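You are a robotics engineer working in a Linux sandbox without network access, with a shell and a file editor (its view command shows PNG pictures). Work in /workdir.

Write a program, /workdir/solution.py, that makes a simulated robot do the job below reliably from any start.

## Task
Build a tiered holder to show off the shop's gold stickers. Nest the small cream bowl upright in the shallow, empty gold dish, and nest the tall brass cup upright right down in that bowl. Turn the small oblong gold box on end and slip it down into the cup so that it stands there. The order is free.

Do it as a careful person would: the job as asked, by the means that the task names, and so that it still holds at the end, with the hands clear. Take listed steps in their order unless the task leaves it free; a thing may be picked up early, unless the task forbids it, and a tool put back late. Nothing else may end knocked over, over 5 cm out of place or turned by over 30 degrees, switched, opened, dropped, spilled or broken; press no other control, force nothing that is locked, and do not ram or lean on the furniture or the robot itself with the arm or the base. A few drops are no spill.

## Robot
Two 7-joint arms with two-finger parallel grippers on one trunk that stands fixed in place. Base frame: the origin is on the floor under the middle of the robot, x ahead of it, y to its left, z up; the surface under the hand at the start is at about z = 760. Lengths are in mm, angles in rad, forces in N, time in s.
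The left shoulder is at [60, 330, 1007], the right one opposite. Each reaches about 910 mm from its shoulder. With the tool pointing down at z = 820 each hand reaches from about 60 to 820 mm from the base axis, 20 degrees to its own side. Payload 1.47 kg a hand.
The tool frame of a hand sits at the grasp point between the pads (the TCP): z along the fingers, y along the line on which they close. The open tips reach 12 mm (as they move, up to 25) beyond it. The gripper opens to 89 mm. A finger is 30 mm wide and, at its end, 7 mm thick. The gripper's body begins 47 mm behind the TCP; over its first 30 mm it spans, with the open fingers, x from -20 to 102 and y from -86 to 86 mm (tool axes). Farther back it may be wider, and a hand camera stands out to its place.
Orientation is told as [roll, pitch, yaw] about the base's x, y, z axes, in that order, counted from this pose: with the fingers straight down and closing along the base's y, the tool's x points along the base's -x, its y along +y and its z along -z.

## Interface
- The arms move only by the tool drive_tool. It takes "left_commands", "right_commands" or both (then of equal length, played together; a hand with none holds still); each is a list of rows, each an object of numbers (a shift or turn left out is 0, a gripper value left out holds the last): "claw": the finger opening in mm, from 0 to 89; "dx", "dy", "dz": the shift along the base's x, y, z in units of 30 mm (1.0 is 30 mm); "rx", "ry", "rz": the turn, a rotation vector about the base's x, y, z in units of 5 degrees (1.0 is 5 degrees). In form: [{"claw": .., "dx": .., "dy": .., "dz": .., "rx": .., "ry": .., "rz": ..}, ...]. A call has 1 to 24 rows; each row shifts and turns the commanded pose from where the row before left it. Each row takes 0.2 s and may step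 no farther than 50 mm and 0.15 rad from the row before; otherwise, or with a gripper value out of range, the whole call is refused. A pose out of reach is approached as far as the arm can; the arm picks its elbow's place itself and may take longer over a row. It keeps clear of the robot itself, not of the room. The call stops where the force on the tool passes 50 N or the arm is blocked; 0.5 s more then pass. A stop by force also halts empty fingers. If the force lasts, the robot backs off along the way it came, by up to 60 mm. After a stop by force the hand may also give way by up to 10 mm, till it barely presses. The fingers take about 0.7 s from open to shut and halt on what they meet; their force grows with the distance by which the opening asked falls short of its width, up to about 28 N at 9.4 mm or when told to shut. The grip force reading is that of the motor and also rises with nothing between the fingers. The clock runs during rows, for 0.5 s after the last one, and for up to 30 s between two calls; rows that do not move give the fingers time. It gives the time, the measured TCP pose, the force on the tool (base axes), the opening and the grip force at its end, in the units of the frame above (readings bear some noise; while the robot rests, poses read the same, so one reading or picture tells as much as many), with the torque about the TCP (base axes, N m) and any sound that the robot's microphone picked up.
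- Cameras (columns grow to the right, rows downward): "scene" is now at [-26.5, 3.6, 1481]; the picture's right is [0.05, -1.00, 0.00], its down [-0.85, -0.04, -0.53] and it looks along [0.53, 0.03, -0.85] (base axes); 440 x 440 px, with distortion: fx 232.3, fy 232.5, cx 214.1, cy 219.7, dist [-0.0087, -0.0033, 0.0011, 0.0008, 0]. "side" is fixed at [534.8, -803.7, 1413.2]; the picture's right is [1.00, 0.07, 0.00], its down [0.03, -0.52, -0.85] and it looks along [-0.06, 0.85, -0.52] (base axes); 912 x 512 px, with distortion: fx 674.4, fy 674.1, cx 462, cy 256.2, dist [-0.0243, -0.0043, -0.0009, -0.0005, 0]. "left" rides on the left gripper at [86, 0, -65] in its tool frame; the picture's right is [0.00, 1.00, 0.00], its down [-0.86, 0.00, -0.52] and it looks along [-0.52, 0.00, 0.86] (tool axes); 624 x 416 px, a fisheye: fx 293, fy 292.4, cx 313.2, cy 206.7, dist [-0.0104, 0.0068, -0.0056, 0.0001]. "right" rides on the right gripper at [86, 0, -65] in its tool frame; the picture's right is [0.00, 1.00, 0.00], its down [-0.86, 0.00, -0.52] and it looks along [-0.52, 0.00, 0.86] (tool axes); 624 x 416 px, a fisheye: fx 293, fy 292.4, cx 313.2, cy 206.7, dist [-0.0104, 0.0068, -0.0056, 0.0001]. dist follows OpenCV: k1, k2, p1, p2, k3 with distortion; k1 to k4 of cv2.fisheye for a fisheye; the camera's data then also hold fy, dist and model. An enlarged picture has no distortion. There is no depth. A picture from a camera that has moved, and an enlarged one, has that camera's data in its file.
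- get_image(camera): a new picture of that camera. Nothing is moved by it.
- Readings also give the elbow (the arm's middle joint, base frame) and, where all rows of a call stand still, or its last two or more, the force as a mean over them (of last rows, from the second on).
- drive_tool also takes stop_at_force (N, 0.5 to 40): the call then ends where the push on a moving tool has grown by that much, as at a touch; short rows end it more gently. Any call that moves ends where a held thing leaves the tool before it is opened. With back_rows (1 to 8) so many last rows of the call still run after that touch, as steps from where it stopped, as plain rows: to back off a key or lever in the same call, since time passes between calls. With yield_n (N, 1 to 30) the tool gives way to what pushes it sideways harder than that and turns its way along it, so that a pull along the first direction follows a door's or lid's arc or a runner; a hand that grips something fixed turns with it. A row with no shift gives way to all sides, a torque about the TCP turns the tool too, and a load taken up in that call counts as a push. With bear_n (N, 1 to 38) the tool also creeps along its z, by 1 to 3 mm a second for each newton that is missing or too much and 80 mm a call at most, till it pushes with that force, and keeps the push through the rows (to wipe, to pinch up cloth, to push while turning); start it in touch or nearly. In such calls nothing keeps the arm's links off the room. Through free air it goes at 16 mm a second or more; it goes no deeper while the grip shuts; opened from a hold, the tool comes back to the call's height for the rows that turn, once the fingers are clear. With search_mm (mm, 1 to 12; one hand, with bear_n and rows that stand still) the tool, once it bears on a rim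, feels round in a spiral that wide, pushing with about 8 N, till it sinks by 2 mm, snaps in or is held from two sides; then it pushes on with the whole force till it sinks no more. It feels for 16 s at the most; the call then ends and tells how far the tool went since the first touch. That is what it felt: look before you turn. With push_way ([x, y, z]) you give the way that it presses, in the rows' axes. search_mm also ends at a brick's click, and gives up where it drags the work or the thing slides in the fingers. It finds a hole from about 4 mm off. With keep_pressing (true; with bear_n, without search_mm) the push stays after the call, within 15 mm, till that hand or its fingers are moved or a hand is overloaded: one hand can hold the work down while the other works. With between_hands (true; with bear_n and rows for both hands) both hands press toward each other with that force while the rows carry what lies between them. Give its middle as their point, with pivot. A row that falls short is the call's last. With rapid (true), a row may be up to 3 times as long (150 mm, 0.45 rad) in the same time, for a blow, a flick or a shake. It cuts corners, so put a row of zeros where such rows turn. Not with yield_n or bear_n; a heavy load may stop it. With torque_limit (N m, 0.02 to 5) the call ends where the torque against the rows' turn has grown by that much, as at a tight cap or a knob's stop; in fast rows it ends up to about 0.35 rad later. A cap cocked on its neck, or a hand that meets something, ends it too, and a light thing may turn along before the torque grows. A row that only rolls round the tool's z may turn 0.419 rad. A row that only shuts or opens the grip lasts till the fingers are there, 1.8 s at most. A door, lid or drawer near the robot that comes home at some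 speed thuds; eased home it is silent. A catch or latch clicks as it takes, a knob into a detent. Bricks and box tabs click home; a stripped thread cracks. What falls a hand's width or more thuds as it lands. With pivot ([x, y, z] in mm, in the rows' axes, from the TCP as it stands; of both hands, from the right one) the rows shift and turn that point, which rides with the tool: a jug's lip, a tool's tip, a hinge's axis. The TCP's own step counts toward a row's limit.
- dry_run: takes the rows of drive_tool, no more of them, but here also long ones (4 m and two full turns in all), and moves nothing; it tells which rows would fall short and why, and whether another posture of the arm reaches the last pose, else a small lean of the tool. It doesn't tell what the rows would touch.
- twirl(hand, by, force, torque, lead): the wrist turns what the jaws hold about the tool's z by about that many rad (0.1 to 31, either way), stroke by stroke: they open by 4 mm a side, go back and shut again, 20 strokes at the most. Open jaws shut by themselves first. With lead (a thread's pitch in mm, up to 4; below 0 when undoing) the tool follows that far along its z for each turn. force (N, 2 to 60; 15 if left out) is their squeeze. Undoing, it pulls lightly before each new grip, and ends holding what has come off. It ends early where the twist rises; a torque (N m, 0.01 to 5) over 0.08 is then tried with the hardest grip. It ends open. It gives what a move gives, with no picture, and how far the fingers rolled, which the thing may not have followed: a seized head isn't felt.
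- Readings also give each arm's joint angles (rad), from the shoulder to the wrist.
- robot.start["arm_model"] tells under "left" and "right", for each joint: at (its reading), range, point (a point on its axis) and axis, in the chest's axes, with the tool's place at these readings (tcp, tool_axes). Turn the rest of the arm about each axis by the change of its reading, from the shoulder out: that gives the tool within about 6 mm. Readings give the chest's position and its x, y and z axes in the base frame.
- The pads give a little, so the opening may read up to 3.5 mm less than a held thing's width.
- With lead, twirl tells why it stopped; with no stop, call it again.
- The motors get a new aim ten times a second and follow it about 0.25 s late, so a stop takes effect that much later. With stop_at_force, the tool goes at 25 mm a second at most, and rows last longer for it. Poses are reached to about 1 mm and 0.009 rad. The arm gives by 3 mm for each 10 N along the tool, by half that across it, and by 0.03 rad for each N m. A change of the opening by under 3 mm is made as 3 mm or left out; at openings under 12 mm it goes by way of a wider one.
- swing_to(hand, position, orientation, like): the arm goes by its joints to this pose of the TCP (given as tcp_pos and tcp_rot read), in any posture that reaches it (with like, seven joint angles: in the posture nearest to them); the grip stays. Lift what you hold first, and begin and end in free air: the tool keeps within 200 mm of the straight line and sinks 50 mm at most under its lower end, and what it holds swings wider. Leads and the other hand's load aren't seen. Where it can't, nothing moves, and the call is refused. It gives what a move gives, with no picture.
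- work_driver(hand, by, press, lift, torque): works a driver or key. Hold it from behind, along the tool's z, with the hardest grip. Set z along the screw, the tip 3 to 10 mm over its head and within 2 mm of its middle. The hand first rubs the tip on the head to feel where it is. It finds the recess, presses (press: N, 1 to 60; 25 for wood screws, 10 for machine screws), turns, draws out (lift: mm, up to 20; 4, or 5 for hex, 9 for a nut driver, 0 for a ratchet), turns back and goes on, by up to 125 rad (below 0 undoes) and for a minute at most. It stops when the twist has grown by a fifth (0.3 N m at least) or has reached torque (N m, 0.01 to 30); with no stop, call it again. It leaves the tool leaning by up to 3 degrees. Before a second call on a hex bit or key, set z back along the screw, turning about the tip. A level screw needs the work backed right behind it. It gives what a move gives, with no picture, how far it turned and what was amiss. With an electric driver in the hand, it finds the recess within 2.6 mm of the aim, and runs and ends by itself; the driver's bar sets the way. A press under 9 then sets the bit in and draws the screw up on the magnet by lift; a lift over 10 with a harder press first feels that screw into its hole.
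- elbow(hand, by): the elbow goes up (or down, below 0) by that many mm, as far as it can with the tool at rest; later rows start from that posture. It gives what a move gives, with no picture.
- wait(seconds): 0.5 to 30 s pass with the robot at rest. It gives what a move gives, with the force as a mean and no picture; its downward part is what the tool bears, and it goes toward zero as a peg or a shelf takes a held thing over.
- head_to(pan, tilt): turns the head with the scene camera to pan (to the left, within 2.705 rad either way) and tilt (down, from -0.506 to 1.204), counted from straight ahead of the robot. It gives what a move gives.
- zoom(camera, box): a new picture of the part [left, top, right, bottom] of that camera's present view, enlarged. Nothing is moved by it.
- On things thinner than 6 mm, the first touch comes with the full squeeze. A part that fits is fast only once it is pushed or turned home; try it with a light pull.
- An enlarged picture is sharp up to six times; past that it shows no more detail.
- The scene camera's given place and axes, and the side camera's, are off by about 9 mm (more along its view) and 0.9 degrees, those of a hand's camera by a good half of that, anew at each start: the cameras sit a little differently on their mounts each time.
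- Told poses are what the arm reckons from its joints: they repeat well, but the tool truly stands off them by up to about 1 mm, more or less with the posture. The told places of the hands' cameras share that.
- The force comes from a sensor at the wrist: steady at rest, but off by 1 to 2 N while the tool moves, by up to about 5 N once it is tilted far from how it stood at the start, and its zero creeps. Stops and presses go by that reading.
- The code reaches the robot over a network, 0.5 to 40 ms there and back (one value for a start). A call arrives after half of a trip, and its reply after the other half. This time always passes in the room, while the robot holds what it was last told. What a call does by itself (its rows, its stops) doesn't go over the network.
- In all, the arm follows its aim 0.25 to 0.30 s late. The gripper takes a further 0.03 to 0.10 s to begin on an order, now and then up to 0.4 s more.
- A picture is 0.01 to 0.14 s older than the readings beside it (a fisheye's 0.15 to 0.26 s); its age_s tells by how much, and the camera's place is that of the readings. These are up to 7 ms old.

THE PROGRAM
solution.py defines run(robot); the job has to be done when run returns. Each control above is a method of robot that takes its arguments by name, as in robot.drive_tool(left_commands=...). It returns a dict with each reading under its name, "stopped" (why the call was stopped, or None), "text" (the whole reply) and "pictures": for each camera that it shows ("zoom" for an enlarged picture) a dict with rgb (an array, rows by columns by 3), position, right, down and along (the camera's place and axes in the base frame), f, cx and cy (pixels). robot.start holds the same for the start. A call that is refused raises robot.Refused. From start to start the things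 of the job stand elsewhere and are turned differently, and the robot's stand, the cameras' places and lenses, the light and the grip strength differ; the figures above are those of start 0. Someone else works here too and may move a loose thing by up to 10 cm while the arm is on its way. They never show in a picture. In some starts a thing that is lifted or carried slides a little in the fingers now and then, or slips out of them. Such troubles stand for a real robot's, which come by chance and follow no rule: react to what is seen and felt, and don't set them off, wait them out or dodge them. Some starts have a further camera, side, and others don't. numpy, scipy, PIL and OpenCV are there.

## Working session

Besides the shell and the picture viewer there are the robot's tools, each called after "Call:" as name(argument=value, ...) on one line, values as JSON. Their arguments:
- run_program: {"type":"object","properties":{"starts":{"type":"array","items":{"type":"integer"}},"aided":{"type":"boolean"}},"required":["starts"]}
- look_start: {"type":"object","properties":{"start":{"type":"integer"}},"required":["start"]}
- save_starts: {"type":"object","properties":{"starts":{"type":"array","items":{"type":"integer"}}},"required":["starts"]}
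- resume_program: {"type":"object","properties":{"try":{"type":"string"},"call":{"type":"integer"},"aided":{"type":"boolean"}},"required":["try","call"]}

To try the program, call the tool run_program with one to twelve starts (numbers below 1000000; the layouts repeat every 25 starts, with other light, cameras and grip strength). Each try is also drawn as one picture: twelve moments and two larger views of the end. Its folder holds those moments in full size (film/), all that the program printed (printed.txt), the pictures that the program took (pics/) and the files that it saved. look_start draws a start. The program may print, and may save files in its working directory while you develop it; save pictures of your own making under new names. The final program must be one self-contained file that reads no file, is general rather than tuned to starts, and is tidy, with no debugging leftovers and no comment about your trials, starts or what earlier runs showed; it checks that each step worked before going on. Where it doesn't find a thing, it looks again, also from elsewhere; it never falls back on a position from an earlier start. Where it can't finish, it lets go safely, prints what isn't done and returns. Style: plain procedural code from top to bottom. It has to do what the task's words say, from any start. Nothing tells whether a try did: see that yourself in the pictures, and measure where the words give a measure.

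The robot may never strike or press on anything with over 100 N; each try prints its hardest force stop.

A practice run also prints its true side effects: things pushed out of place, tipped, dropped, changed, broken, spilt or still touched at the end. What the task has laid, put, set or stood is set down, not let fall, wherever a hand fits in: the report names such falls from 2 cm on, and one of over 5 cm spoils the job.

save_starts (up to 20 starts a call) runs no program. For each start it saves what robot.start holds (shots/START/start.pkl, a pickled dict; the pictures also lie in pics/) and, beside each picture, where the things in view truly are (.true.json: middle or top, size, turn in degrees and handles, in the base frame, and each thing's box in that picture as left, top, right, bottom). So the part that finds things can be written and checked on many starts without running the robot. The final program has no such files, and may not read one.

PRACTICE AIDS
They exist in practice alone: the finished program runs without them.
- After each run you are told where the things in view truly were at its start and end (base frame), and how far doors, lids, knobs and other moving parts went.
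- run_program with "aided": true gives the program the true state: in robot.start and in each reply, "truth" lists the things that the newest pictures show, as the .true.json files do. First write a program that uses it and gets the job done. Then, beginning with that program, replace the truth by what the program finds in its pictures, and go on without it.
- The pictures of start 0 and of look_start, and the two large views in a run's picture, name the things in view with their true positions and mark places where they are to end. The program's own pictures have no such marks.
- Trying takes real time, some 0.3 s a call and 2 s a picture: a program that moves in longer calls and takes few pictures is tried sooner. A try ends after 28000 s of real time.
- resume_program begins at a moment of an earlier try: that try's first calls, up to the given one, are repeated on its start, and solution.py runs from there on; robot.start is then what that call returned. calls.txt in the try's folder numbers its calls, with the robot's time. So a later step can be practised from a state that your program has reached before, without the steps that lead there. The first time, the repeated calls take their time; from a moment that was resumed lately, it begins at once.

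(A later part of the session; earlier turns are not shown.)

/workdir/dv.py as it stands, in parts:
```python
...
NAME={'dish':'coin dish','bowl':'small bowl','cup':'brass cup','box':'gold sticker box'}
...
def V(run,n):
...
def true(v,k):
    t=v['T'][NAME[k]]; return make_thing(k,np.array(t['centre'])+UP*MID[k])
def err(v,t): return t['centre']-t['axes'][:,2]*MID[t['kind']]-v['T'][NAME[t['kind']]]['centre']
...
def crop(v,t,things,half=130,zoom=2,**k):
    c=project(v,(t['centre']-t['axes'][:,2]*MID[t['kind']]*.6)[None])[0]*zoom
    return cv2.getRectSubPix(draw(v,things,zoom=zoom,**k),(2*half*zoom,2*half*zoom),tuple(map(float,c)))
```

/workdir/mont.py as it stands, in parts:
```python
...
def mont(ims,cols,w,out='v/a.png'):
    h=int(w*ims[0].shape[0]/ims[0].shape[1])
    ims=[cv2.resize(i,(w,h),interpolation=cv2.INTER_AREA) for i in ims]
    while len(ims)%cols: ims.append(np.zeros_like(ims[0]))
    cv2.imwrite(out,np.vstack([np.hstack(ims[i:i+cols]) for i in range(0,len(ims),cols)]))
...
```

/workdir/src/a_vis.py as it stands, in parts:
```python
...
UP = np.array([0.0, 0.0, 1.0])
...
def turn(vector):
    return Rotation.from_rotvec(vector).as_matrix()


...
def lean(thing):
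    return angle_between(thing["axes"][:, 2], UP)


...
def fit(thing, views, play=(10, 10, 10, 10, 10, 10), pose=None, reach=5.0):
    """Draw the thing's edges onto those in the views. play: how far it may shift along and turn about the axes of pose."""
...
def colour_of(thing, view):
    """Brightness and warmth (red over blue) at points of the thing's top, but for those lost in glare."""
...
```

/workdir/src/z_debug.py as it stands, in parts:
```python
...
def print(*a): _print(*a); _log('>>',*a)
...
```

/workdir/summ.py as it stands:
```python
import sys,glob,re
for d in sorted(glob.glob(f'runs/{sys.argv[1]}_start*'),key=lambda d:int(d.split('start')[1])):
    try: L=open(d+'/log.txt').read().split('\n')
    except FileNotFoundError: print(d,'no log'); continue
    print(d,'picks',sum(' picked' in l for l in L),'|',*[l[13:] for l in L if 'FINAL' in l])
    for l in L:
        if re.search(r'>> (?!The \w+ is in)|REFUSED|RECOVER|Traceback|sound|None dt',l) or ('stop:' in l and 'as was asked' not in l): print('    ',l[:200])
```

```bash
cd /workdir; python summ.py 010 | cut -c1-170; sed -n '/cup is in the bowl/,/Traceback/p' runs/010_start112/log.txt | cut -c1-190 | grep -v "stop:"; sed -n '/picked right/,/is in the dish/p' runs/010_start110/log.txt | cut -c1-170| grep -v "stop:"
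```

```text
runs/010_start104 picks 4 | {'dish': ([242.0, 107.0, 769.0], 0), 'bowl': ([242.0, 107.0, 788.0], 0), 'cup': ([242.0, 108.0, 831.0], 2), 'box': ([242.0, 110.0, 835.0], 90)
      143.2 >> The cup: the cup is no longer where it was
      143.2 RECOVER left [428.4 178.  916.8] [210.    0.    0.1] w 29.6 q [ 0.4 -0.2  0.   2.4  0.   0.9  0.9]
runs/010_start108 picks 4 | {'dish': ([338.0, -1.0, 769.0], 0), 'bowl': ([337.0, 2.0, 788.0], 0), 'cup': ([337.0, 3.0, 831.0], 2), 'box': ([335.0, 8.0, 835.0], 89)}
      104.3 >> The bowl: the bowl is no longer where it was
      104.3 RECOVER right [ 291.9 -199.2  872.7] [289.7  -0.2 -11.8] w 29.5 q [ 0.5 -0.4 -0.   2.7  0.   1.1 -1.4]
runs/010_start110 picks 5 | {'dish': ([267.0, -18.0, 769.0], 0), 'bowl': ([268.0, -18.0, 788.0], 0), 'cup': ([267.0, -18.0, 831.0], 2), 'box': ([263.0, -19.0, 835.0], 88)
      111.0 recognise [20] None dt 0.32
      111.0 >> The bowl: the dish is no longer where it was
      111.0 RECOVER right [336.5 -49.8 846.2] [89.9  0.  12. ] w 4.7 q [0.4 0.  0.3 2.3 0.2 0.9 2.2]
      307.6 recognise [44, 45] None dt 12.29
runs/010_start111 picks 4 | {'dish': ([356.0, 57.0, 769.0], 0), 'bowl': ([356.0, 56.0, 788.0], 0), 'cup': ([356.0, 56.0, 831.0], 1), 'box': ([356.0, 58.0, 835.0], 90)}
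runs/010_start112 picks 4 |
       97.4 >> The bowl: the bowl is no longer where it was
       97.4 RECOVER left [257.3 -14.2 872.1] [169.8   0.3  12. ] w 29.6 q [ 1.  -0.2  0.   2.6  0.3  0.6  0.6]
      302.2 >> The box: the hand met something on its way to the box
      302.2 RECOVER left [389.3  23.8 899.8] [146.1 -13.5  -1.4] w 55.1 q [ 0.8  0.2 -0.1  2.   0.   1.2  0.1]
      325.6 >> The box: the hand met something on its way to the box
      325.6 RECOVER right [389.3  25.5 898.1] [327.7  13.7  -0.1] w 54.8 q [ 0.7  0.2  0.   2.   0.3  1.  -2. ]
      346.7 >> The box: the hand met something on its way to the box
      346.7 RECOVER right [386.3  28.4 897.7] [145.3  -9.8  -3. ] w 54.8 q [ 0.8  0.1 -0.   2.1  0.2  0.9  1.2]
      374.4 >> The box: the fingers missed the box
      374.4 RECOVER right [386.3  30.3 887.3] [235.8  -1.4 -11.8] w 62.1 q [ 0.8  0.2 -0.   2.   0.2  1.  -0.4]
      375.5 Traceback (most recent call last):
     Traceback (most recent call last):
runs/010_start113 picks 4 | {'dish': ([389.0, 60.0, 769.0], 0), 'bowl': ([388.0, 63.0, 788.0], 0), 'cup': ([387.0, 63.0, 831.0], 1), 'box': ([386.0, 64.0, 835.0], 89)}
runs/010_start114 picks 4 | {'dish': ([378.0, 53.0, 769.0], 0), 'bowl': ([379.0, 55.0, 788.0], 0), 'cup': ([379.0, 55.0, 831.0], 1), 'box': ([378.0, 56.0, 835.0], 89)}
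      266.0 recognise [37, 38] None dt 11.64
runs/010_start115 picks 4 | {'dish': ([340.0, 41.0, 769.0], 0), 'bowl': ([341.0, 41.0, 788.0], 0), 'cup': ([340.0, 41.0, 831.0], 2), 'box': ([339.0, 40.0, 835.0], 89)}
      261.4 recognise [38, 39] None dt 12.21
 193.9 >> The cup is in the bowl.
 203.4 recognise [34, 35] box [816.9  31.5 775.7] lean 89.9 sup 0.95 shown 1.00 | err [-0.1 -1.5  0.7] true tilt 0 z [760.0, 791.0] dt 1.42
 221.8 picked left [802.   31.8 792.7] [177.7  38.   -0.2] w 37.1 q [ 0.5  1.1 -0.1  1.2 -0.4  0.3  0.8] box [816.8  31.6 775.5] lean 90.0 sup 0.97 shown 1.00 | err [-0.2 -1.4  0.5] true til
 231.6 carried left [338.5 212.9 839.1] [237.6 -51.9   0.4] w 37.1 q [ 0.1  0.1 -0.2  2.5  0.7  1.3  0.4] dt 0.17
 232.6 held 37 box [326.1 191.7 824. ] lean 4.2 sup 0.96 shown 0.57 | err [-0.9 -2.3 -0. ] true tilt 90 z [774.0, 874.0]
 234.5 held 38 box [331.4 202.9 823.8] lean 4.5 sup 0.96 shown 0.57 | err [-0.6 -3.1 -0.2] true tilt 90 z [774.0, 874.0]
 237.9 let go left [344.5 224.7 825.6] [237.5 -51.9   0.5] w 37.1 q [ 0.1  0.2 -0.2  2.4  0.7  1.3  0.4] foot [329.6 199.5 760. ] F [-1.4, -0.6, 1.4]
 249.9 recognise [39, 40] box [332.9 205.7 808.9] lean 0.7 sup 0.98 shown 1.00 | err [-0.1 -0.3 -1.1] true tilt 90 z [760.0, 860.0] dt 1.91
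 263.2 picked left [332.  205.9 858.4] [147.6   0.3   0.2] w 30.4 q [ 0.4 -0.4  0.   2.8  0.   0.8 -0.2] box [332.7 205.5 810.2] lean 0.0 sup 0.98 shown 1.00 | err [-0.3 -0.5  0.2] true tilt
 269.6 carried left [393.4  20.  991.9] [147.4  -0.4  -0.1] w 30.4 q [ 0.5 -0.1  0.3  2.   0.   1.2  0.2] dt 0.19
 270.6 held 42 box [395.5  18.9 940. ] lean 4.1 sup 0.75 shown 0.83 | err [ 1.5 -1.1 -4. ] true tilt 90 z [894.0, 994.0]
 270.6 base cup [394.   20.5 879.7] lean 1.8 sup 1.00 shown 0.83 | err [ 0.2 -0.6 -1.2] true tilt 2 z [780.0, 882.0]
 280.2 let go left [395.5  19.2 885.2] [147.8  -4.2   0.1] w 30.4 q [ 0.5  0.1  0.3  2.1 -0.   1.   0.2] foot [394.6  19.4 782.7] F [-0.3, -0.2, 0.4]
 290.8 recognise [43, 44] box [378.1  28.2 835.5] lean 12.7 sup 0.96 shown 1.00 | err [-11.9   3.2   0.5] true tilt 91 z [784.0, 886.0] dt 1.66
 302.2 >> The box: the hand met something on its way to the box
 302.2 RECOVER left [389.3  23.8 899.8] [146.1 -13.5  -1.4] w 55.1 q [ 0.8  0.2 -0.1  2.   0.   1.2  0.1]
 310.6 recognise [46, 47] box [375.5  31.8 835.8] lean 15.9 sup 0.86 shown 1.00 | err [-13.5   6.8   0.8] true tilt 90 z [784.0, 886.0] dt 1.68
 325.6 >> The box: the hand met something on its way to the box
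 325.6 RECOVER right [389.3  25.5 898.1] [327.7  13.7  -0.1] w 54.8 q [ 0.7  0.2  0.   2.   0.3  1.  -2. ]
 334.7 recognise [49, 50] box [380.3  35.4 837.7] lean 10.6 sup 0.94 shown 1.00 | err [-8.7  9.4  3.7] true tilt 91 z [783.0, 886.0] dt 1.64
 346.7 >> The box: the hand met something on its way to the box
 346.7 RECOVER right [386.3  28.4 897.7] [145.3  -9.8  -3. ] w 54.8 q [ 0.8  0.1 -0.   2.1  0.2  0.9  1.2]
 354.8 recognise [52, 53] box [375.6  38.  837.8] lean 12.2 sup 0.94 shown 1.00 | err [-12.4  12.    3.8] true tilt 91 z [781.0, 886.0] dt 1.33
 374.4 >> The box: the fingers missed the box
 374.4 RECOVER right [386.3  30.3 887.3] [235.8  -1.4 -11.8] w 62.1 q [ 0.8  0.2 -0.   2.   0.2  1.  -0.4]
 375.5 Traceback (most recent call last):
 105.2 picked right [ 411.  -243.   815.5] [89.9  0.  11.9] w 5.0 q [0.2 0.  0.  2.4 0.1 0.9 1.8] bowl [ 356.6 -243.1  808. ] lean 0.0 sup 1.00 shown 0.96 | err [ 0.6 -1.
 110.0 carried right [336.4 -49.5 846.2] [89.9  0.  11.9] w 4.7 q [0.4 0.  0.3 2.3 0.2 0.9 2.2] dt 0.25
 111.0 held 20 bowl [281.1 -50.5 833.4] lean 0.7 sup 1.00 shown 0.70 | err [-0.6 -0.6  1.7] true tilt 2 z [782.0, 835.0]
 111.0 recognise [20] None dt 0.32
 111.0 >> The bowl: the dish is no longer where it was
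 111.0 RECOVER right [336.5 -49.8 846.2] [89.9  0.  12. ] w 4.7 q [0.4 0.  0.3 2.3 0.2 0.9 2.2]
 116.6 carried right [ 415.  -219.4  833.6] [89.9  0.3 12.8] w 4.7 q [0.2 0.  0.1 2.4 0.1 0.9 1.8] dt 0.24
 117.6 held 21 bowl [ 359.8 -220.9  822.5] lean 0.5 sup 1.00 shown 0.70 | err [ 0.9 -1.1  1.8] true tilt 1 z [771.0, 822.0]
 120.7 let go right [ 415.6 -217.9  821.4] [89.8  0.3 12.8] w 4.7 q [0.2 0.1 0.1 2.4 0.1 0.9 1.8] foot [ 360.6 -219.4  762.2] F [-0.2, -0.6, -1.5]
 132.2 recognise [22, 23] bowl [ 361.1 -219.3  810. ] lean 2.4 sup 1.00 shown 0.99 | err [0.2 0.1 2.3] true tilt 0 z [760.0, 809.0] dt 0.41
 146.2 picked right [ 412.1 -237.7  814.8] [249.8   0.2 -12.2] w 5.8 q [ 0.2  0.  -0.   2.5  0.2  0.8 -1.1] bowl [ 361.2 -219.   808. ] lean 0.0 sup 1.00 shown 0.96 | err
 150.9 carried right [335.9 -49.2 845.3] [269.8   0.  -12. ] w 5.8 q [ 0.5  0.   0.3  2.3  0.2  0.9 -0.9] dt 0.22
 152.0 held 25 bowl [281.1 -48.  836.9] lean 1.8 sup 1.00 shown 0.68 | err [ 0.  -0.8  1.2] true tilt 1 z [787.0, 838.0]
 152.0 recognise [25] dish [266.8 -18.  774.1] lean 3.3 sup 1.00 shown 0.56 | err [-0.5  0.4 -2.9] true tilt 0 z [760.0, 778.0] dt 0.18
 152.0 base dish [266.8 -18.  774.1] lean 3.3 sup 1.00 shown 0.56 | err [-0.5  0.4 -2.9] true tilt 0 z [760.0, 778.0]
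 154.5 held 26 bowl [266.8 -18.  836.5] lean 0.6 sup 0.98 shown 0.69 | err [-0.1  0.2  0.8] true tilt 1 z [786.0, 838.0]
 154.5 base dish [267.  -18.  774.2] lean 3.2 sup 1.00 shown 0.42 | err [-0.3  0.3 -2.8] true tilt 0 z [760.0, 778.0]
 159.1 let go right [322.1 -20.4 821.8] [269.8   2.1 -11.8] w 5.8 q [ 0.5  0.1  0.3  2.4  0.2  0.8 -0.9] foot [267.4 -17.7 765.5] F [0.0, -0.6, -1.3]
 169.5 recognise [27, 28] bowl [268.5 -18.2 814.4] lean 1.8 sup 1.00 shown 0.98 | err [-0.2 -0.4  2.7] true tilt 0 z [764.0, 813.0] dt 0.33
 169.5 >> The bowl is in the dish.
```

```bash
cd /workdir && cat > t17.py <<'EOF'
from dv import *
ims=[]
for r,n in [('010_start110',44),('010_start114',37),('010_start115',38),('010_start112',43)]:
    vs=[V(r,n),V(r,n+1)]; t=true(vs[0],'box'); T=vs[0]['T'][NAME['box']]
    t['axes']=turn(np.radians(T['yaw'])*UP)
    g=fit(t,vs); print(err(vs[0],g),lean(g),g['support'],[np.median(colour_of(g,v),0) for v in vs])
    ims+=[crop(v,t,[g],80,zoom=3,every=2) for v in vs]
for r,n in [('010_start112',42),('010_start111',36),('010_start112',37),('010_start110',20)]:
    v=V(r,n); k='dish' if n==20 else 'box'; t=true(v,k); T=v['T'][NAME[k]]; t['axes']=turn(np.radians(T['yaw'])*UP)
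    ims+=[crop(v,t,[t],160,zoom=2,every=2)]
mont(ims,4,400)
EOF
python t17.py; grep -n "" runs/009_start16/calls.txt | sed -n 138,146p | cut -c1-250; grep -E "carried|picked" runs/009_start16/log.txt | cut -c1-120
```

```text
[ 1.1  0.7 -0. ] 2.260788149350916 0.5461538461538461 [array([4.5, 1. ], dtype=float32), array([5.3, 0.7], dtype=float32)]
[0.1 0.2 0.2] 1.6160258180211868 0.46923076923076923 [array([4.1, 1.1], dtype=float32), array([5. , 0.8], dtype=float32)]
[-0.1  0.2 -0.1] 1.541878637817106 0.4846153846153846 [array([4.3, 1. ], dtype=float32), array([5.3, 0.8], dtype=float32)]
[-15.1   5.5   2.1] 17.534378636775664 0.9166666666666666 [array([4.5, 1.1], dtype=float32), array([5.2, 0.9], dtype=float32)]
138:138 205.9 s drive_tool
139:139 207.0 s wait
140:140 207.0 s get_image
141:141 207.9 s drive_tool
142:142 208.9 s wait
143:143 209.0 s get_image
144:144 209.9 s drive_tool
145:145 210.7 s drive_tool
146:146 212.3 s drive_tool
 104.4 picked left [297.3  14.1 815. ] [90.  0. 12.] w 6.0 q [ 0.8  0.1  0.   2.4  0.2  0.8 -0.9] bowl [242.4  14.3 808.
 108.8 carried left [380.5 164.9 847.4] [89.9 -0.3 12.1] w 6.0 q [ 0.6 -0.  -0.2  2.4  0.1  0.9 -1.2] dt 0.22
 145.7 picked left [344.6 365.9 858.2] [90.6  0.2  0.2] w 6.4 q [-0.1 -0.5 -0.   2.8 -0.   0.8 -1.7] cup [305.  365.4 86
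 150.8 carried left [366.8 165.6 925.3] [90.7 -0.1  0.2] w 6.4 q [ 0.1 -0.4  0.3  2.5  0.2  1.  -1.2] dt 0.21
 194.6 picked left [800.8  81.8 792.6] [178.4  38.    0.2] w 37.2 q [ 0.4  1.  -0.2  1.3 -0.4  0.2  0.7] box [816.   81.
 205.9 carried left [315.5 356.  838.5] [198.3 -52.    0.1] w 37.2 q [ 0.3  0.3 -0.5  2.2  0.2  1.6 -0. ] dt 0.27
 236.9 picked left [304.6 352.  858.1] [108.1   0.1  -0.2] w 30.4 q [-0.1 -0.7 -0.   3.  -0.   0.9 -1.3] box [304.5 352.
 242.7 carried left [332.2 162.7 994.6] [108.1   0.1   0.3] w 30.4 q [ 0.1 -0.6  0.4  2.4  0.2  1.2 -0.9] dt 0.26
```

View /workdir/v/a.png

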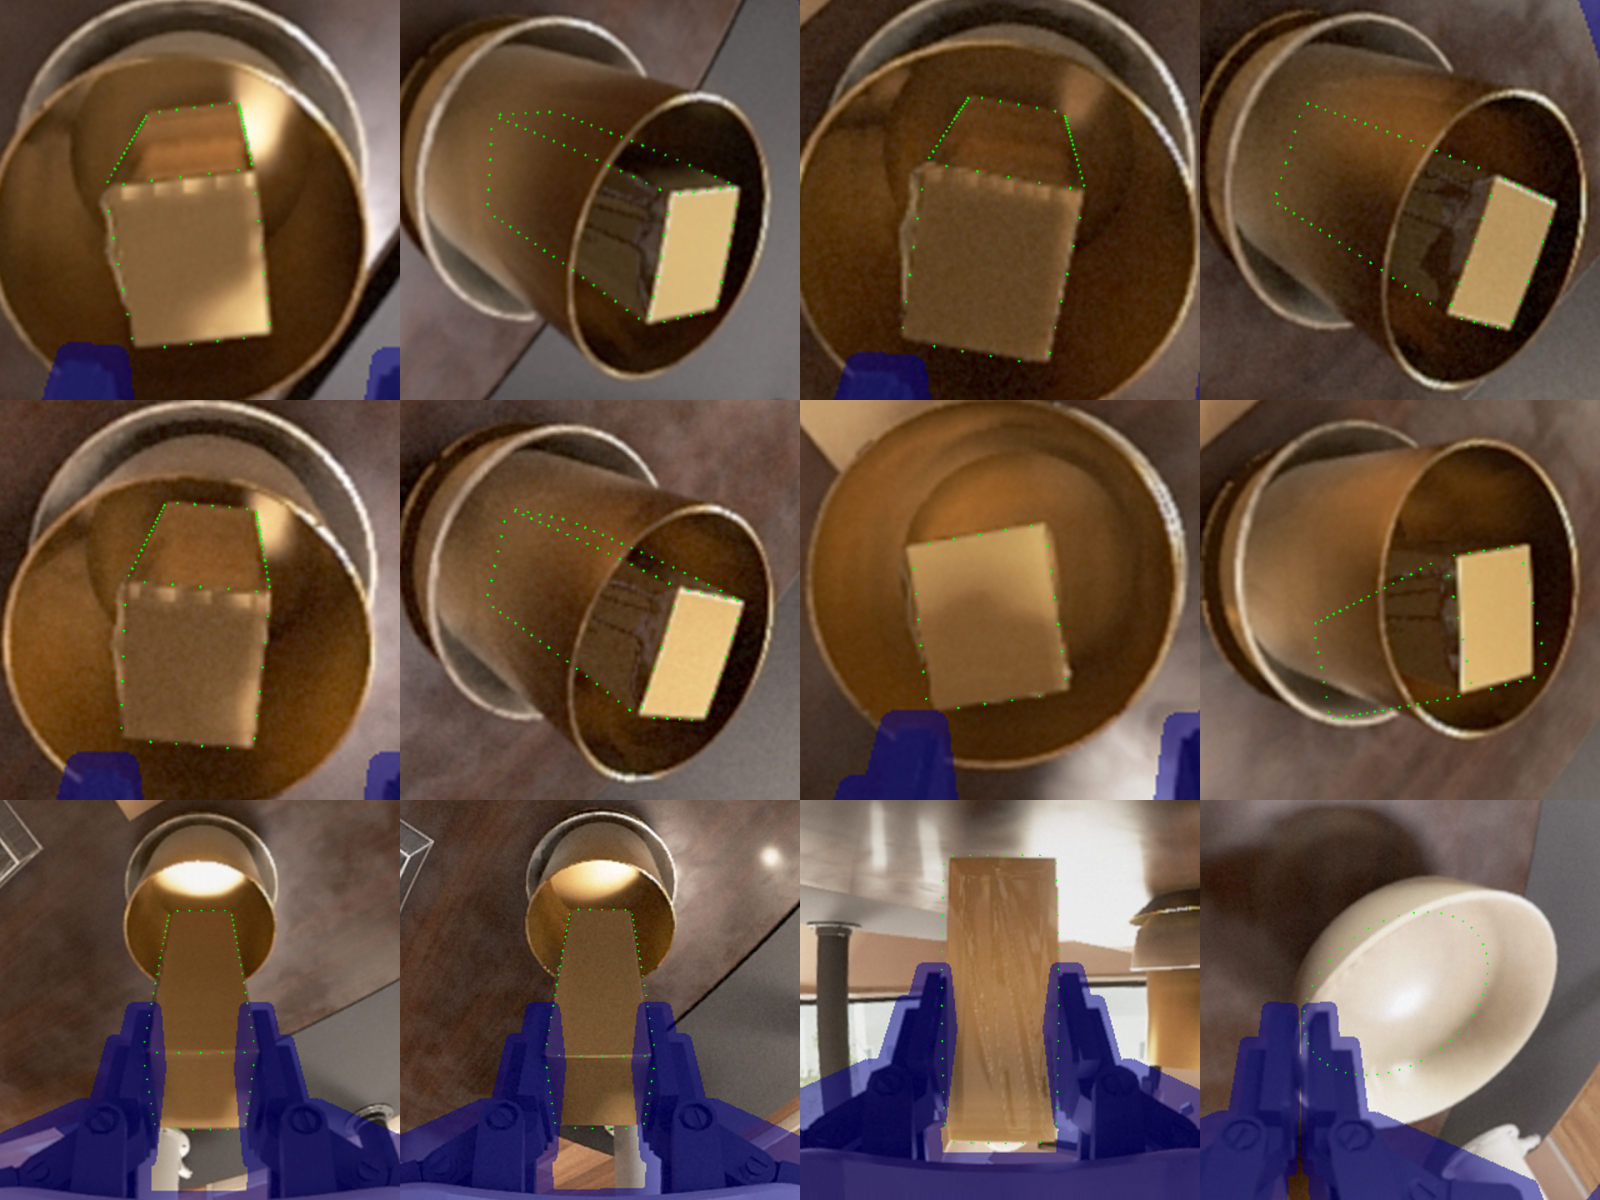

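```bash
cd /workdir && cat build.sh && wc -l src/*.py && cat src/a_vis.py
```

```text
#!/bin/bash
cd /workdir
cat src/a_vis.py src/b_find.py src/c_arm.py src/d_job.py > lib.py
if [ "$1" = final ]; then cp lib.py solution.py; else cat lib.py src/z_debug.py > solution.py; fi
python -c "import lib" && wc -l lib.py
  398 src/a_vis.py
  123 src/b_find.py
  218 src/c_arm.py
  277 src/d_job.py
   60 src/z_debug.py
 1076 total
import cv2
import numpy as np
from scipy import ndimage
from scipy.optimize import least_squares
from scipy.spatial.transform import Rotation

# Lengths are in mm, angles in degrees. A pose is a pair: position and axes (as columns) in the base frame.
TABLE = 760.0
UP = np.array([0.0, 0.0, 1.0])
DOWN = np.diag([-1.0, 1.0, -1.0])
CAMERA = np.array([86.0, 0.0, -65.0])
DESK = (120.0, 960.0, -620.0, 660.0)
MAP_STEP = 6.0
HIGH = 985.0
GLARE = np.log(245 + 10)
SIDE = {"left": 1, "right": -1}

# A round thing is placed by the middle of its rim, the box by its middle; z runs along their height or length.
BOX = np.array([38.4, 31.0, 100.4])
RADIUS = {"dish": 54.6, "bowl": 55.6, "cup": 42.3}
FOOT = {"dish": 28.0, "bowl": 36.0, "cup": 43.0}
HEIGHT = {"dish": 17.0, "bowl": 48.0, "cup": 100.0, "box": BOX[2] / 2}

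# What each thing goes into, and how far under that rim its foot comes to rest.
BASE = {"bowl": "dish", "cup": "bowl", "box": "cup"}
SINK = {"bowl": 13.0, "cup": 31.5, "box": 96.0}


class Trouble(Exception):
    """A step did not go as it should."""


# ---------------------------------------------------------------- geometry

def unit(v):
    v = np.asarray(v, float)
    return v / (np.linalg.norm(v, axis=-1, keepdims=True) + 1e-12)


def turn(vector):
    return Rotation.from_rotvec(vector).as_matrix()


def apart(a, b):
    """Level distance between two points."""
    return float(np.hypot(a[0] - b[0], a[1] - b[1]))


def angle_between(a, b):
    return float(np.degrees(np.arccos(np.clip(unit(a) @ unit(b), -1, 1))))


def heading(degrees):
    return np.array([np.cos(np.radians(degrees)), np.sin(np.radians(degrees)), 0.0])


def at_height(point, z):
    return np.array([point[0], point[1], z], float)


def circle(radius, z=0.0, count=90):
    a = np.arange(count) * 2 * np.pi / count
    return np.column_stack([radius * np.cos(a), radius * np.sin(a), np.full(count, z)])


def cuboid(low, high):
    return np.array([[x, y, z] for x in (low[0], high[0]) for y in (low[1], high[1]) for z in (low[2], high[2])], float)


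def plane(area, z, step):
    """Points of a level grid over area (x0, x1, y0, y1); its rows run along x."""
    x, y = np.meshgrid(np.arange(area[0], area[1], step), np.arange(area[2], area[3], step), indexing="ij")
    return np.stack([x, y, np.full(x.shape, float(z))], -1)


def around(point, reach):
    return point[0] - reach, point[0] + reach, point[1] - reach, point[1] + reach


def make_thing(kind, centre, axes=np.eye(3)):
    return {"kind": kind, "centre": np.array(centre, float), "axes": np.array(axes, float), "support": 0.0}


def outline(thing):
    """Points whose hull holds the thing."""
    kind = thing["kind"]
    if kind == "box":
        points = cuboid(-BOX / 2, BOX / 2)
    else:
        points = np.vstack([circle(RADIUS[kind] + 1, 0, 24), circle(FOOT[kind], -HEIGHT[kind], 24),
                            circle(0.7 * RADIUS[kind] + 0.3 * FOOT[kind] + 1, -0.6 * HEIGHT[kind], 24)])
    return thing["centre"] + points @ thing["axes"].T


def foot(thing):
    return thing["centre"] - HEIGHT[thing["kind"]] * thing["axes"][:, 2]


def lean(thing):
    return angle_between(thing["axes"][:, 2], UP)


def righting(thing):
    """The least turn that brings the thing upright."""
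    return turn(unit(np.cross(thing["axes"][:, 2], UP)) * np.radians(lean(thing)))


def levelled(thing):
    """The thing set level where it nearly is, and on the table where it nearly stands on it."""
    n = np.argmax(np.abs(thing["axes"][2]))
    up = thing["axes"][:, n] * np.sign(thing["axes"][2, n])
    if angle_between(up, UP) > 3.5:
        return thing
    thing = dict(thing, axes=turn(np.cross(up, UP)) @ thing["axes"])
    gap = outline(thing)[:, 2].min() - TABLE
    return dict(thing, centre=thing["centre"] - UP * gap * (gap < 3.5))


def carried(thing, before, after):
    """The thing after the tool that holds it has gone from one pose to another."""
    rotation = after[1] @ before[1].T
    return dict(thing, centre=after[0] + rotation @ (thing["centre"] - before[0]), axes=rotation @ thing["axes"])


def placing(thing, pose, rotation, place):
    """The tool pose at which the thing held at pose is turned by rotation and has its foot at place."""
    return place + rotation @ (pose[0] - foot(thing)), rotation @ pose[1]


def hand_parts(opening):
    """Convex pieces of the fingers, their links and the gripper's body, in tool axes."""
    inner, tip = opening / 2, 24.5 - 12 * max(0.0, (opening - 35) / 54) ** 2
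    parts = [cuboid([-17, -53, -90], [17, 53, -51])]
    for side in ([1, 1, 1], [1, -1, 1]):
        parts.append(side * cuboid([-15, inner, tip - 42], [15, inner + 8, tip]))
        parts.append(side * cuboid([-7, inner, tip - 42], [7, inner + 15, tip - 8]))
        parts.append(side * np.vstack([cuboid([-12, inner + 2, tip - 50], [12, inner + 17, tip - 40]),
                                       cuboid([-12, 0.5 * inner + 6, -55], [12, 0.8 * inner + 53, -42])]))
    return parts


# ---------------------------------------------------------------- cameras

def make_view(picture, error=np.zeros(6)):
    """A picture with its camera; error is how the camera is shifted and turned on its mount."""
    axes = np.column_stack([picture["right"], picture["down"], picture["along"]])
    return {"picture": picture, "position": picture["position"] + axes @ error[:3], "axes": axes @ turn(error[3:])}


def project(view, points):
    """Pixel places of base-frame points in a hand camera's fisheye picture."""
    picture = view["picture"]
    x, y, z = np.moveaxis((points - view["position"]) @ view["axes"], -1, 0)
    k = picture["dist"]
    r = np.hypot(x, y) + 1e-9
    t = np.minimum(np.arctan2(r, z), 1.5)
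    t2 = t * t
    scale = t * (1 + t2 * (k[0] + t2 * (k[1] + t2 * (k[2] + t2 * k[3])))) / r
    return np.stack([picture["cx"] + picture["f"] * x * scale, picture["cy"] + picture["fy"] * y * scale], -1)


def sample(image, pixels):
    pixels = pixels.astype(np.float32)
    return cv2.remap(image, pixels[..., 0], pixels[..., 1], cv2.INTER_LINEAR)


def without(view, points, margin=3):
    """The view with the hull of these points masked out."""
    hull = cv2.convexHull(np.round(project(view, points)).astype(np.int32))
    mask = view["mask"].copy()
    cv2.fillConvexPoly(mask, hull, 0)
    cv2.polylines(mask, [hull], True, 0, 2 * margin)
    return {**view, "mask": mask}


def hand_view(picture, error, pose, opening):
    """A hand camera's view in log colours, with the dark corners and the hand itself masked out."""
    view = make_view(picture, error)
    rgb = picture["rgb"].astype(np.float32)
    view["log"] = np.log(cv2.GaussianBlur(rgb, (0, 0), 0.7) + 10)
    v, u = np.mgrid[:rgb.shape[0], :rgb.shape[1]]
    mask = (np.hypot(u - picture["cx"], v - picture["cy"]) < 1.02 * picture["f"]).astype(np.uint8)
    view["mask"] = cv2.erode(mask, np.ones((5, 5)), borderValue=0)
    for part in hand_parts(opening):
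        view = without(view, pose[0] + part @ pose[1].T, 4)
    slopes = np.hypot(*np.gradient(view["log"], axis=(0, 1)))
    view["grain"] = float(np.percentile(np.linalg.norm(slopes, axis=-1)[view["mask"] > 0], 30))
    return view


def calibrate(views):
    """How a hand camera really sits on its mount, from features that several of its views share."""
    sift = cv2.SIFT_create(2500, contrastThreshold=0.02)
    grid = plane((350, 1000, -600, 600), TABLE + 25, 1.0)
    found = []
    for view in views:
        pixels = project(view, grid)
        grey = sample(cv2.cvtColor(view["picture"]["rgb"], cv2.COLOR_RGB2GRAY), pixels)
        keys, descriptors = sift.detectAndCompute(grey, cv2.erode(sample(view["mask"], pixels), np.ones((9, 9))))
        found.append(([grid[0, 0] + [k.pt[1], k.pt[0], 0] for k in keys], descriptors))
    index, rays = [], []
    for i, (places_i, descriptors_i) in enumerate(found):
        for j, (places_j, descriptors_j) in enumerate(found[:i]):
            if min(len(places_i), len(places_j)) < 2 or np.linalg.norm(views[i]["position"] - views[j]["position"]) < 40:
                continue
            for best, second in cv2.BFMatcher().knnMatch(descriptors_i, descriptors_j, k=2):
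                a, b = places_i[best.queryIdx], places_j[best.trainIdx]
                if best.distance < 0.72 * second.distance and apart(a, b) < 120:
                    index.append((i, j))
                    rays.append([(p - views[n]["position"]) @ views[n]["axes"] for p, n in ((a, i), (b, j))])
    if len(index) < 40:
        return np.zeros(6), 0
    index, rays = np.array(index), unit(rays)
    spread = np.array([4, 4, 4, 0.008, 0.008, 0.008])

    def misses(x):
        moved = [make_view(view["picture"], x * spread) for view in views]
        origins = np.array([view["position"] for view in moved])[index]
        ways = np.einsum("npij,npj->npi", np.array([view["axes"] for view in moved])[index], rays)
        sides = np.cross(unit(origins[:, 1] - origins[:, 0])[:, None], ways)
        gaps = np.sum(sides[:, 0] * ways[:, 1], -1) / np.sqrt(np.sum(sides**2, (1, 2)) / 2)
        return np.r_[300 * gaps, 1.5 * x]

    x = np.zeros(6)
    for scale in (4.0, 1.5, 0.7):
        x = least_squares(misses, x, loss="cauchy", f_scale=scale).x
    return x * spread, int(np.sum(np.abs(misses(x)[:-6]) < 1))


# ---------------------------------------------------------------- finding things

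def edge_field(view, grid):
    """Edges as seen on a plane, as complex numbers of twice their normal's angle, and where the view shows it."""
    pixels = project(view, grid)
    seen = cv2.erode(sample(view["mask"], pixels), np.ones((3, 3))).astype(np.float32)
    per_cell = np.sqrt(np.sum(np.gradient(pixels, axis=0) ** 2 + np.gradient(pixels, axis=1) ** 2, -1) / 2)
    gx, gy = np.gradient(sample(view["log"], pixels), axis=(0, 1))
    field = np.sum((gx + 1j * gy) ** 2, -1) / (np.sum(gx**2 + gy**2, -1) + (3 * view["grain"] * per_cell) ** 2 + 1e-9)
    return field * seen, seen


def correlate(field, kernel):
    return (cv2.filter2D(field.real.astype(np.float32), -1, kernel.real.astype(np.float32), borderType=cv2.BORDER_CONSTANT)
            + cv2.filter2D(field.imag.astype(np.float32), -1, kernel.imag.astype(np.float32), borderType=cv2.BORDER_CONSTANT))


def peaks(score, count, gap):
    score = score.copy()
    for _ in range(count):
        i, j = np.unravel_index(np.argmax(score), score.shape)
        yield i, j, float(score[i, j])
        score[max(0, i - gap):i + gap + 1, max(0, j - gap):j + gap + 1] = -1


def search_rims(views, kind, area, heights, count=4, step=2.0):
    """Likely places of a level rim of this kind, best first."""
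    radius = RADIUS[kind]
    half = int(radius / step) + 4
    offsets = step * (np.arange(-half, half + 1)[:, None] + 1j * np.arange(-half, half + 1))
    band = np.exp(-0.5 * ((np.abs(offsets) - radius) / 1.8) ** 2)
    band /= band.sum()
    scores = []
    for z in heights:
        grid = plane(area, z, step)
        field, seen = map(sum, zip(*[edge_field(view, grid) for view in views]))
        weight = np.maximum(seen, 1)
        shown = correlate(seen / weight + 0j, band + 0j)
        scores.append(correlate(field / weight, band * np.exp(2j * np.angle(offsets))) / np.maximum(shown, 0.6))
    best = np.argmax(scores, 0)
    return [dict(make_thing(kind, at_height(grid[i, j], heights[best[i, j]])), score=score)
            for i, j, score in peaks(np.max(scores, 0), count, 8)]


def search_boxes(views, area, poses, count=5, step=2.0):
    """Likely poses of the box, best first; poses lists (its upright edge, the height of its top face)."""
    half = int(56 / step)
    offsets = step * (np.arange(-half, half + 1)[:, None] + 1j * np.arange(-half, half + 1))
    found = []
    for upright, z in poses:
        grid = plane(area, z, step)
        field, seen = map(sum, zip(*[edge_field(view, grid) for view in views]))
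        field /= np.maximum(seen, 1)
        first, second = [n for n in range(3) if n != upright]
        length, width = BOX[first] / 2, BOX[second] / 2
        yaws = np.arange(0, 180, 6 if upright == 2 else 4)
        scores = []
        for yaw in np.radians(yaws):
            local = offsets * np.exp(-1j * yaw)
            sides = []
            for along, across, reach, offset, normal in ((local.real, local.imag, length, width, -1),
                                                         (local.imag, local.real, width, length, 1)):
                for sign in (1, -1):
                    band = np.exp(-0.5 * ((across - sign * offset) / 1.6) ** 2) * (np.abs(along) < reach - 2)
                    sides.append(correlate(field, band / band.sum() * normal * np.exp(2j * yaw)))
            scores.append(0.5 * np.mean(sides, 0) + 0.5 * np.min(sides, 0))
        best = np.argmax(scores, 0)
        for i, j, score in peaks(np.max(scores, 0), count, 5):
            axes = np.zeros((3, 3))
            axes[:, first], axes[:, upright] = heading(yaws[best[i, j]]), UP
            axes[:, second] = np.cross(axes[:, (second + 1) % 3], axes[:, (second + 2) % 3])
            found.append(dict(make_thing("box", grid[i, j] - UP * BOX[upright] / 2, axes), score=score))
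    return sorted(found, key=lambda thing: -thing["score"])[:count]


def model_edges(thing, view):
    """Points and tangents, in the thing's own axes, of the edges that this view may show, and which are sure to show."""
    kind = thing["kind"]
    eye = (view["position"] - thing["centre"]) @ thing["axes"]
    if kind == "box":
        points, tangents = [], []
        for n in range(3):
            a, b = (n + 1) % 3, (n + 2) % 3
            for sign_a, sign_b in ((1, 1), (1, -1), (-1, 1), (-1, -1)):
                if max(sign_a * eye[a] - BOX[a] / 2, sign_b * eye[b] - BOX[b] / 2) > 0.1 * np.linalg.norm(eye):
                    for along in np.arange(3 - BOX[n] / 2, BOX[n] / 2 - 2, 3.0):
                        point = np.zeros(3)
                        point[[n, a, b]] = along, sign_a * BOX[a] / 2, sign_b * BOX[b] / 2
                        points.append(point)
                        tangents.append(np.eye(3)[n])
        points, face = np.array(points), np.argmax(np.abs(eye) - BOX / 2)
        return points, np.array(tangents), points[:, face] == np.sign(eye[face]) * BOX[face] / 2
    rim, bottom, sides = circle(RADIUS[kind]), np.zeros((0, 3)), np.zeros((0, 3))
    if kind == "cup" and np.hypot(eye[0], eye[1]) > max(1.4 * FOOT[kind], 0.5 * abs(eye[2])):
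        facing = rim[:, :2] @ eye[:2] > FOOT[kind] ** 2
        rim = rim[facing | (eye[2] > 0)]
        bottom = circle(FOOT[kind], -HEIGHT[kind])[facing | (eye[2] < -HEIGHT[kind])]
        bearing, spread = np.arctan2(eye[1], eye[0]), np.arccos(FOOT[kind] / np.hypot(eye[0], eye[1]))
        sides = np.array([FOOT[kind] * heading(np.degrees(bearing + sign * spread)) - UP * depth
                          for sign in (1, -1) for depth in np.arange(6, HEIGHT[kind] - 4, 4.0)])
    tangents = np.vstack([unit(np.cross(UP, np.vstack([bottom, rim]))), np.tile(UP, (len(sides), 1))])
    return np.vstack([bottom, rim, sides]), tangents, np.arange(len(tangents)) >= len(bottom)


def edge_profiles(view, points, tangents, offsets):
    """Strength of edges that run along the model's edge, at pixel offsets to its side."""
    pixels = project(view, points)
    ways = project(view, points + tangents) - pixels
    normals = unit(ways) @ [[0, 1], [-1, 0]]
    line = pixels[:, None] + offsets[:, None] * normals[:, None]
    across = sum(sample(view["log"], line + normals[:, None] * 0.7 + s * unit(ways)[:, None])
                 - sample(view["log"], line - normals[:, None] * 0.7 + s * unit(ways)[:, None]) for s in (-1.3, 0, 1.3)) / 4.2
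    along = (sample(view["log"], line + unit(ways)[:, None]) - sample(view["log"], line - unit(ways)[:, None])) / 2
    across, along = np.linalg.norm(across, axis=-1), np.linalg.norm(along, axis=-1)
    strength = np.maximum(across - 1.5 * along - view["grain"], 0) * sample(view["mask"], line)
    glare = sample(view["log"], line[:, np.abs(offsets) <= 2]).min((1, 2)) > GLARE
    seen = (sample(view["mask"], pixels[:, None])[:, 0] > 0) & ~glare
    return pixels, normals, strength * seen[:, None], seen


def fit(thing, views, play=(10, 10, 10, 10, 10, 10), pose=None, reach=5.0):
    """Draw the thing's edges onto those in the views. play: how far it may shift along and turn about the axes of pose."""
    pivot, frame = pose or (thing["centre"], np.eye(3))
    spread = np.r_[play[:3], np.radians(play[3:])].astype(float)
    offsets = np.arange(-3 * reach - 2, 3 * reach + 2.1, 0.5)

    def posed(x):
        step = x * spread
        return carried(thing, (pivot, frame), (pivot + frame @ step[:3], frame @ turn(step[3:])))

    x = np.zeros(6)
    for window in np.r_[np.geomspace(reach, 1.3, 10), [1.3] * 4]:
        now, nudged = posed(x), [posed(x + 1e-3 * e) for e in np.eye(6)]
        normal, right, backed, shown, total = np.eye(6), -x, 0.0, 0, 0
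        for view in views:
            points, tangents, sure = model_edges(now, view)
            pixels, normals, strength, seen = edge_profiles(
                view, now["centre"] + points @ now["axes"].T, tangents @ now["axes"].T, offsets)
            slopes = np.column_stack([np.sum((project(view, n["centre"] + points @ n["axes"].T) - pixels) * normals, 1)
                                      for n in nudged]) / 1e-3
            width = window if thing["kind"] == "box" else max(window, 1.3 * view["picture"]["f"]
                                                              / np.linalg.norm(now["centre"] - view["position"]))
            near = np.exp(-0.5 * (offsets / width) ** 2)
            pull = strength / (strength + 0.15) * near
            weight = pull.sum(1) / (pull.sum(1) + 0.06 * near.sum())
            shift = pull @ offsets / (pull.sum(1) + 1e-9)
            normal += 0.3 * (slopes.T * weight) @ slopes
            right += 0.3 * (slopes.T * weight) @ (1.5 * shift)
            close = np.abs(offsets) <= 1.3 * width
            backed += np.sum(strength[sure][:, close].max(1) > 2.5 * view["grain"])
            shown, total = shown + seen[sure].sum(), total + sure.sum()
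        x = x + np.linalg.solve(normal, right)
    return dict(posed(x), support=backed / max(shown, 0.25 * total), shown=shown / total)


def colour_of(thing, view):
    """Brightness and warmth (red over blue) at points of the thing's top, but for those lost in glare."""
    if thing["kind"] == "box":
        upright = np.argmax(np.abs(thing["axes"][2]))
        points = np.stack(np.meshgrid(*[[np.sign(thing["axes"][2, n]) * BOX[n] / 2] if n == upright
                                        else np.linspace(-0.38, 0.38, 9) * BOX[n] for n in range(3)]), -1).reshape(-1, 3)
    else:
        points = np.vstack([circle(share * RADIUS[thing["kind"]], 0, 30) for share in (0.35, 0.6, 0.75, 0.87)])
    pixels = project(view, thing["centre"] + points @ thing["axes"].T)[:, None]
    red, green, blue = sample(view["log"], pixels)[:, 0].T
    seen = (sample(view["mask"], pixels)[:, 0] > 0) & (green < GLARE)
    return np.column_stack([(red + green) / 2, red - blue])[seen]
```

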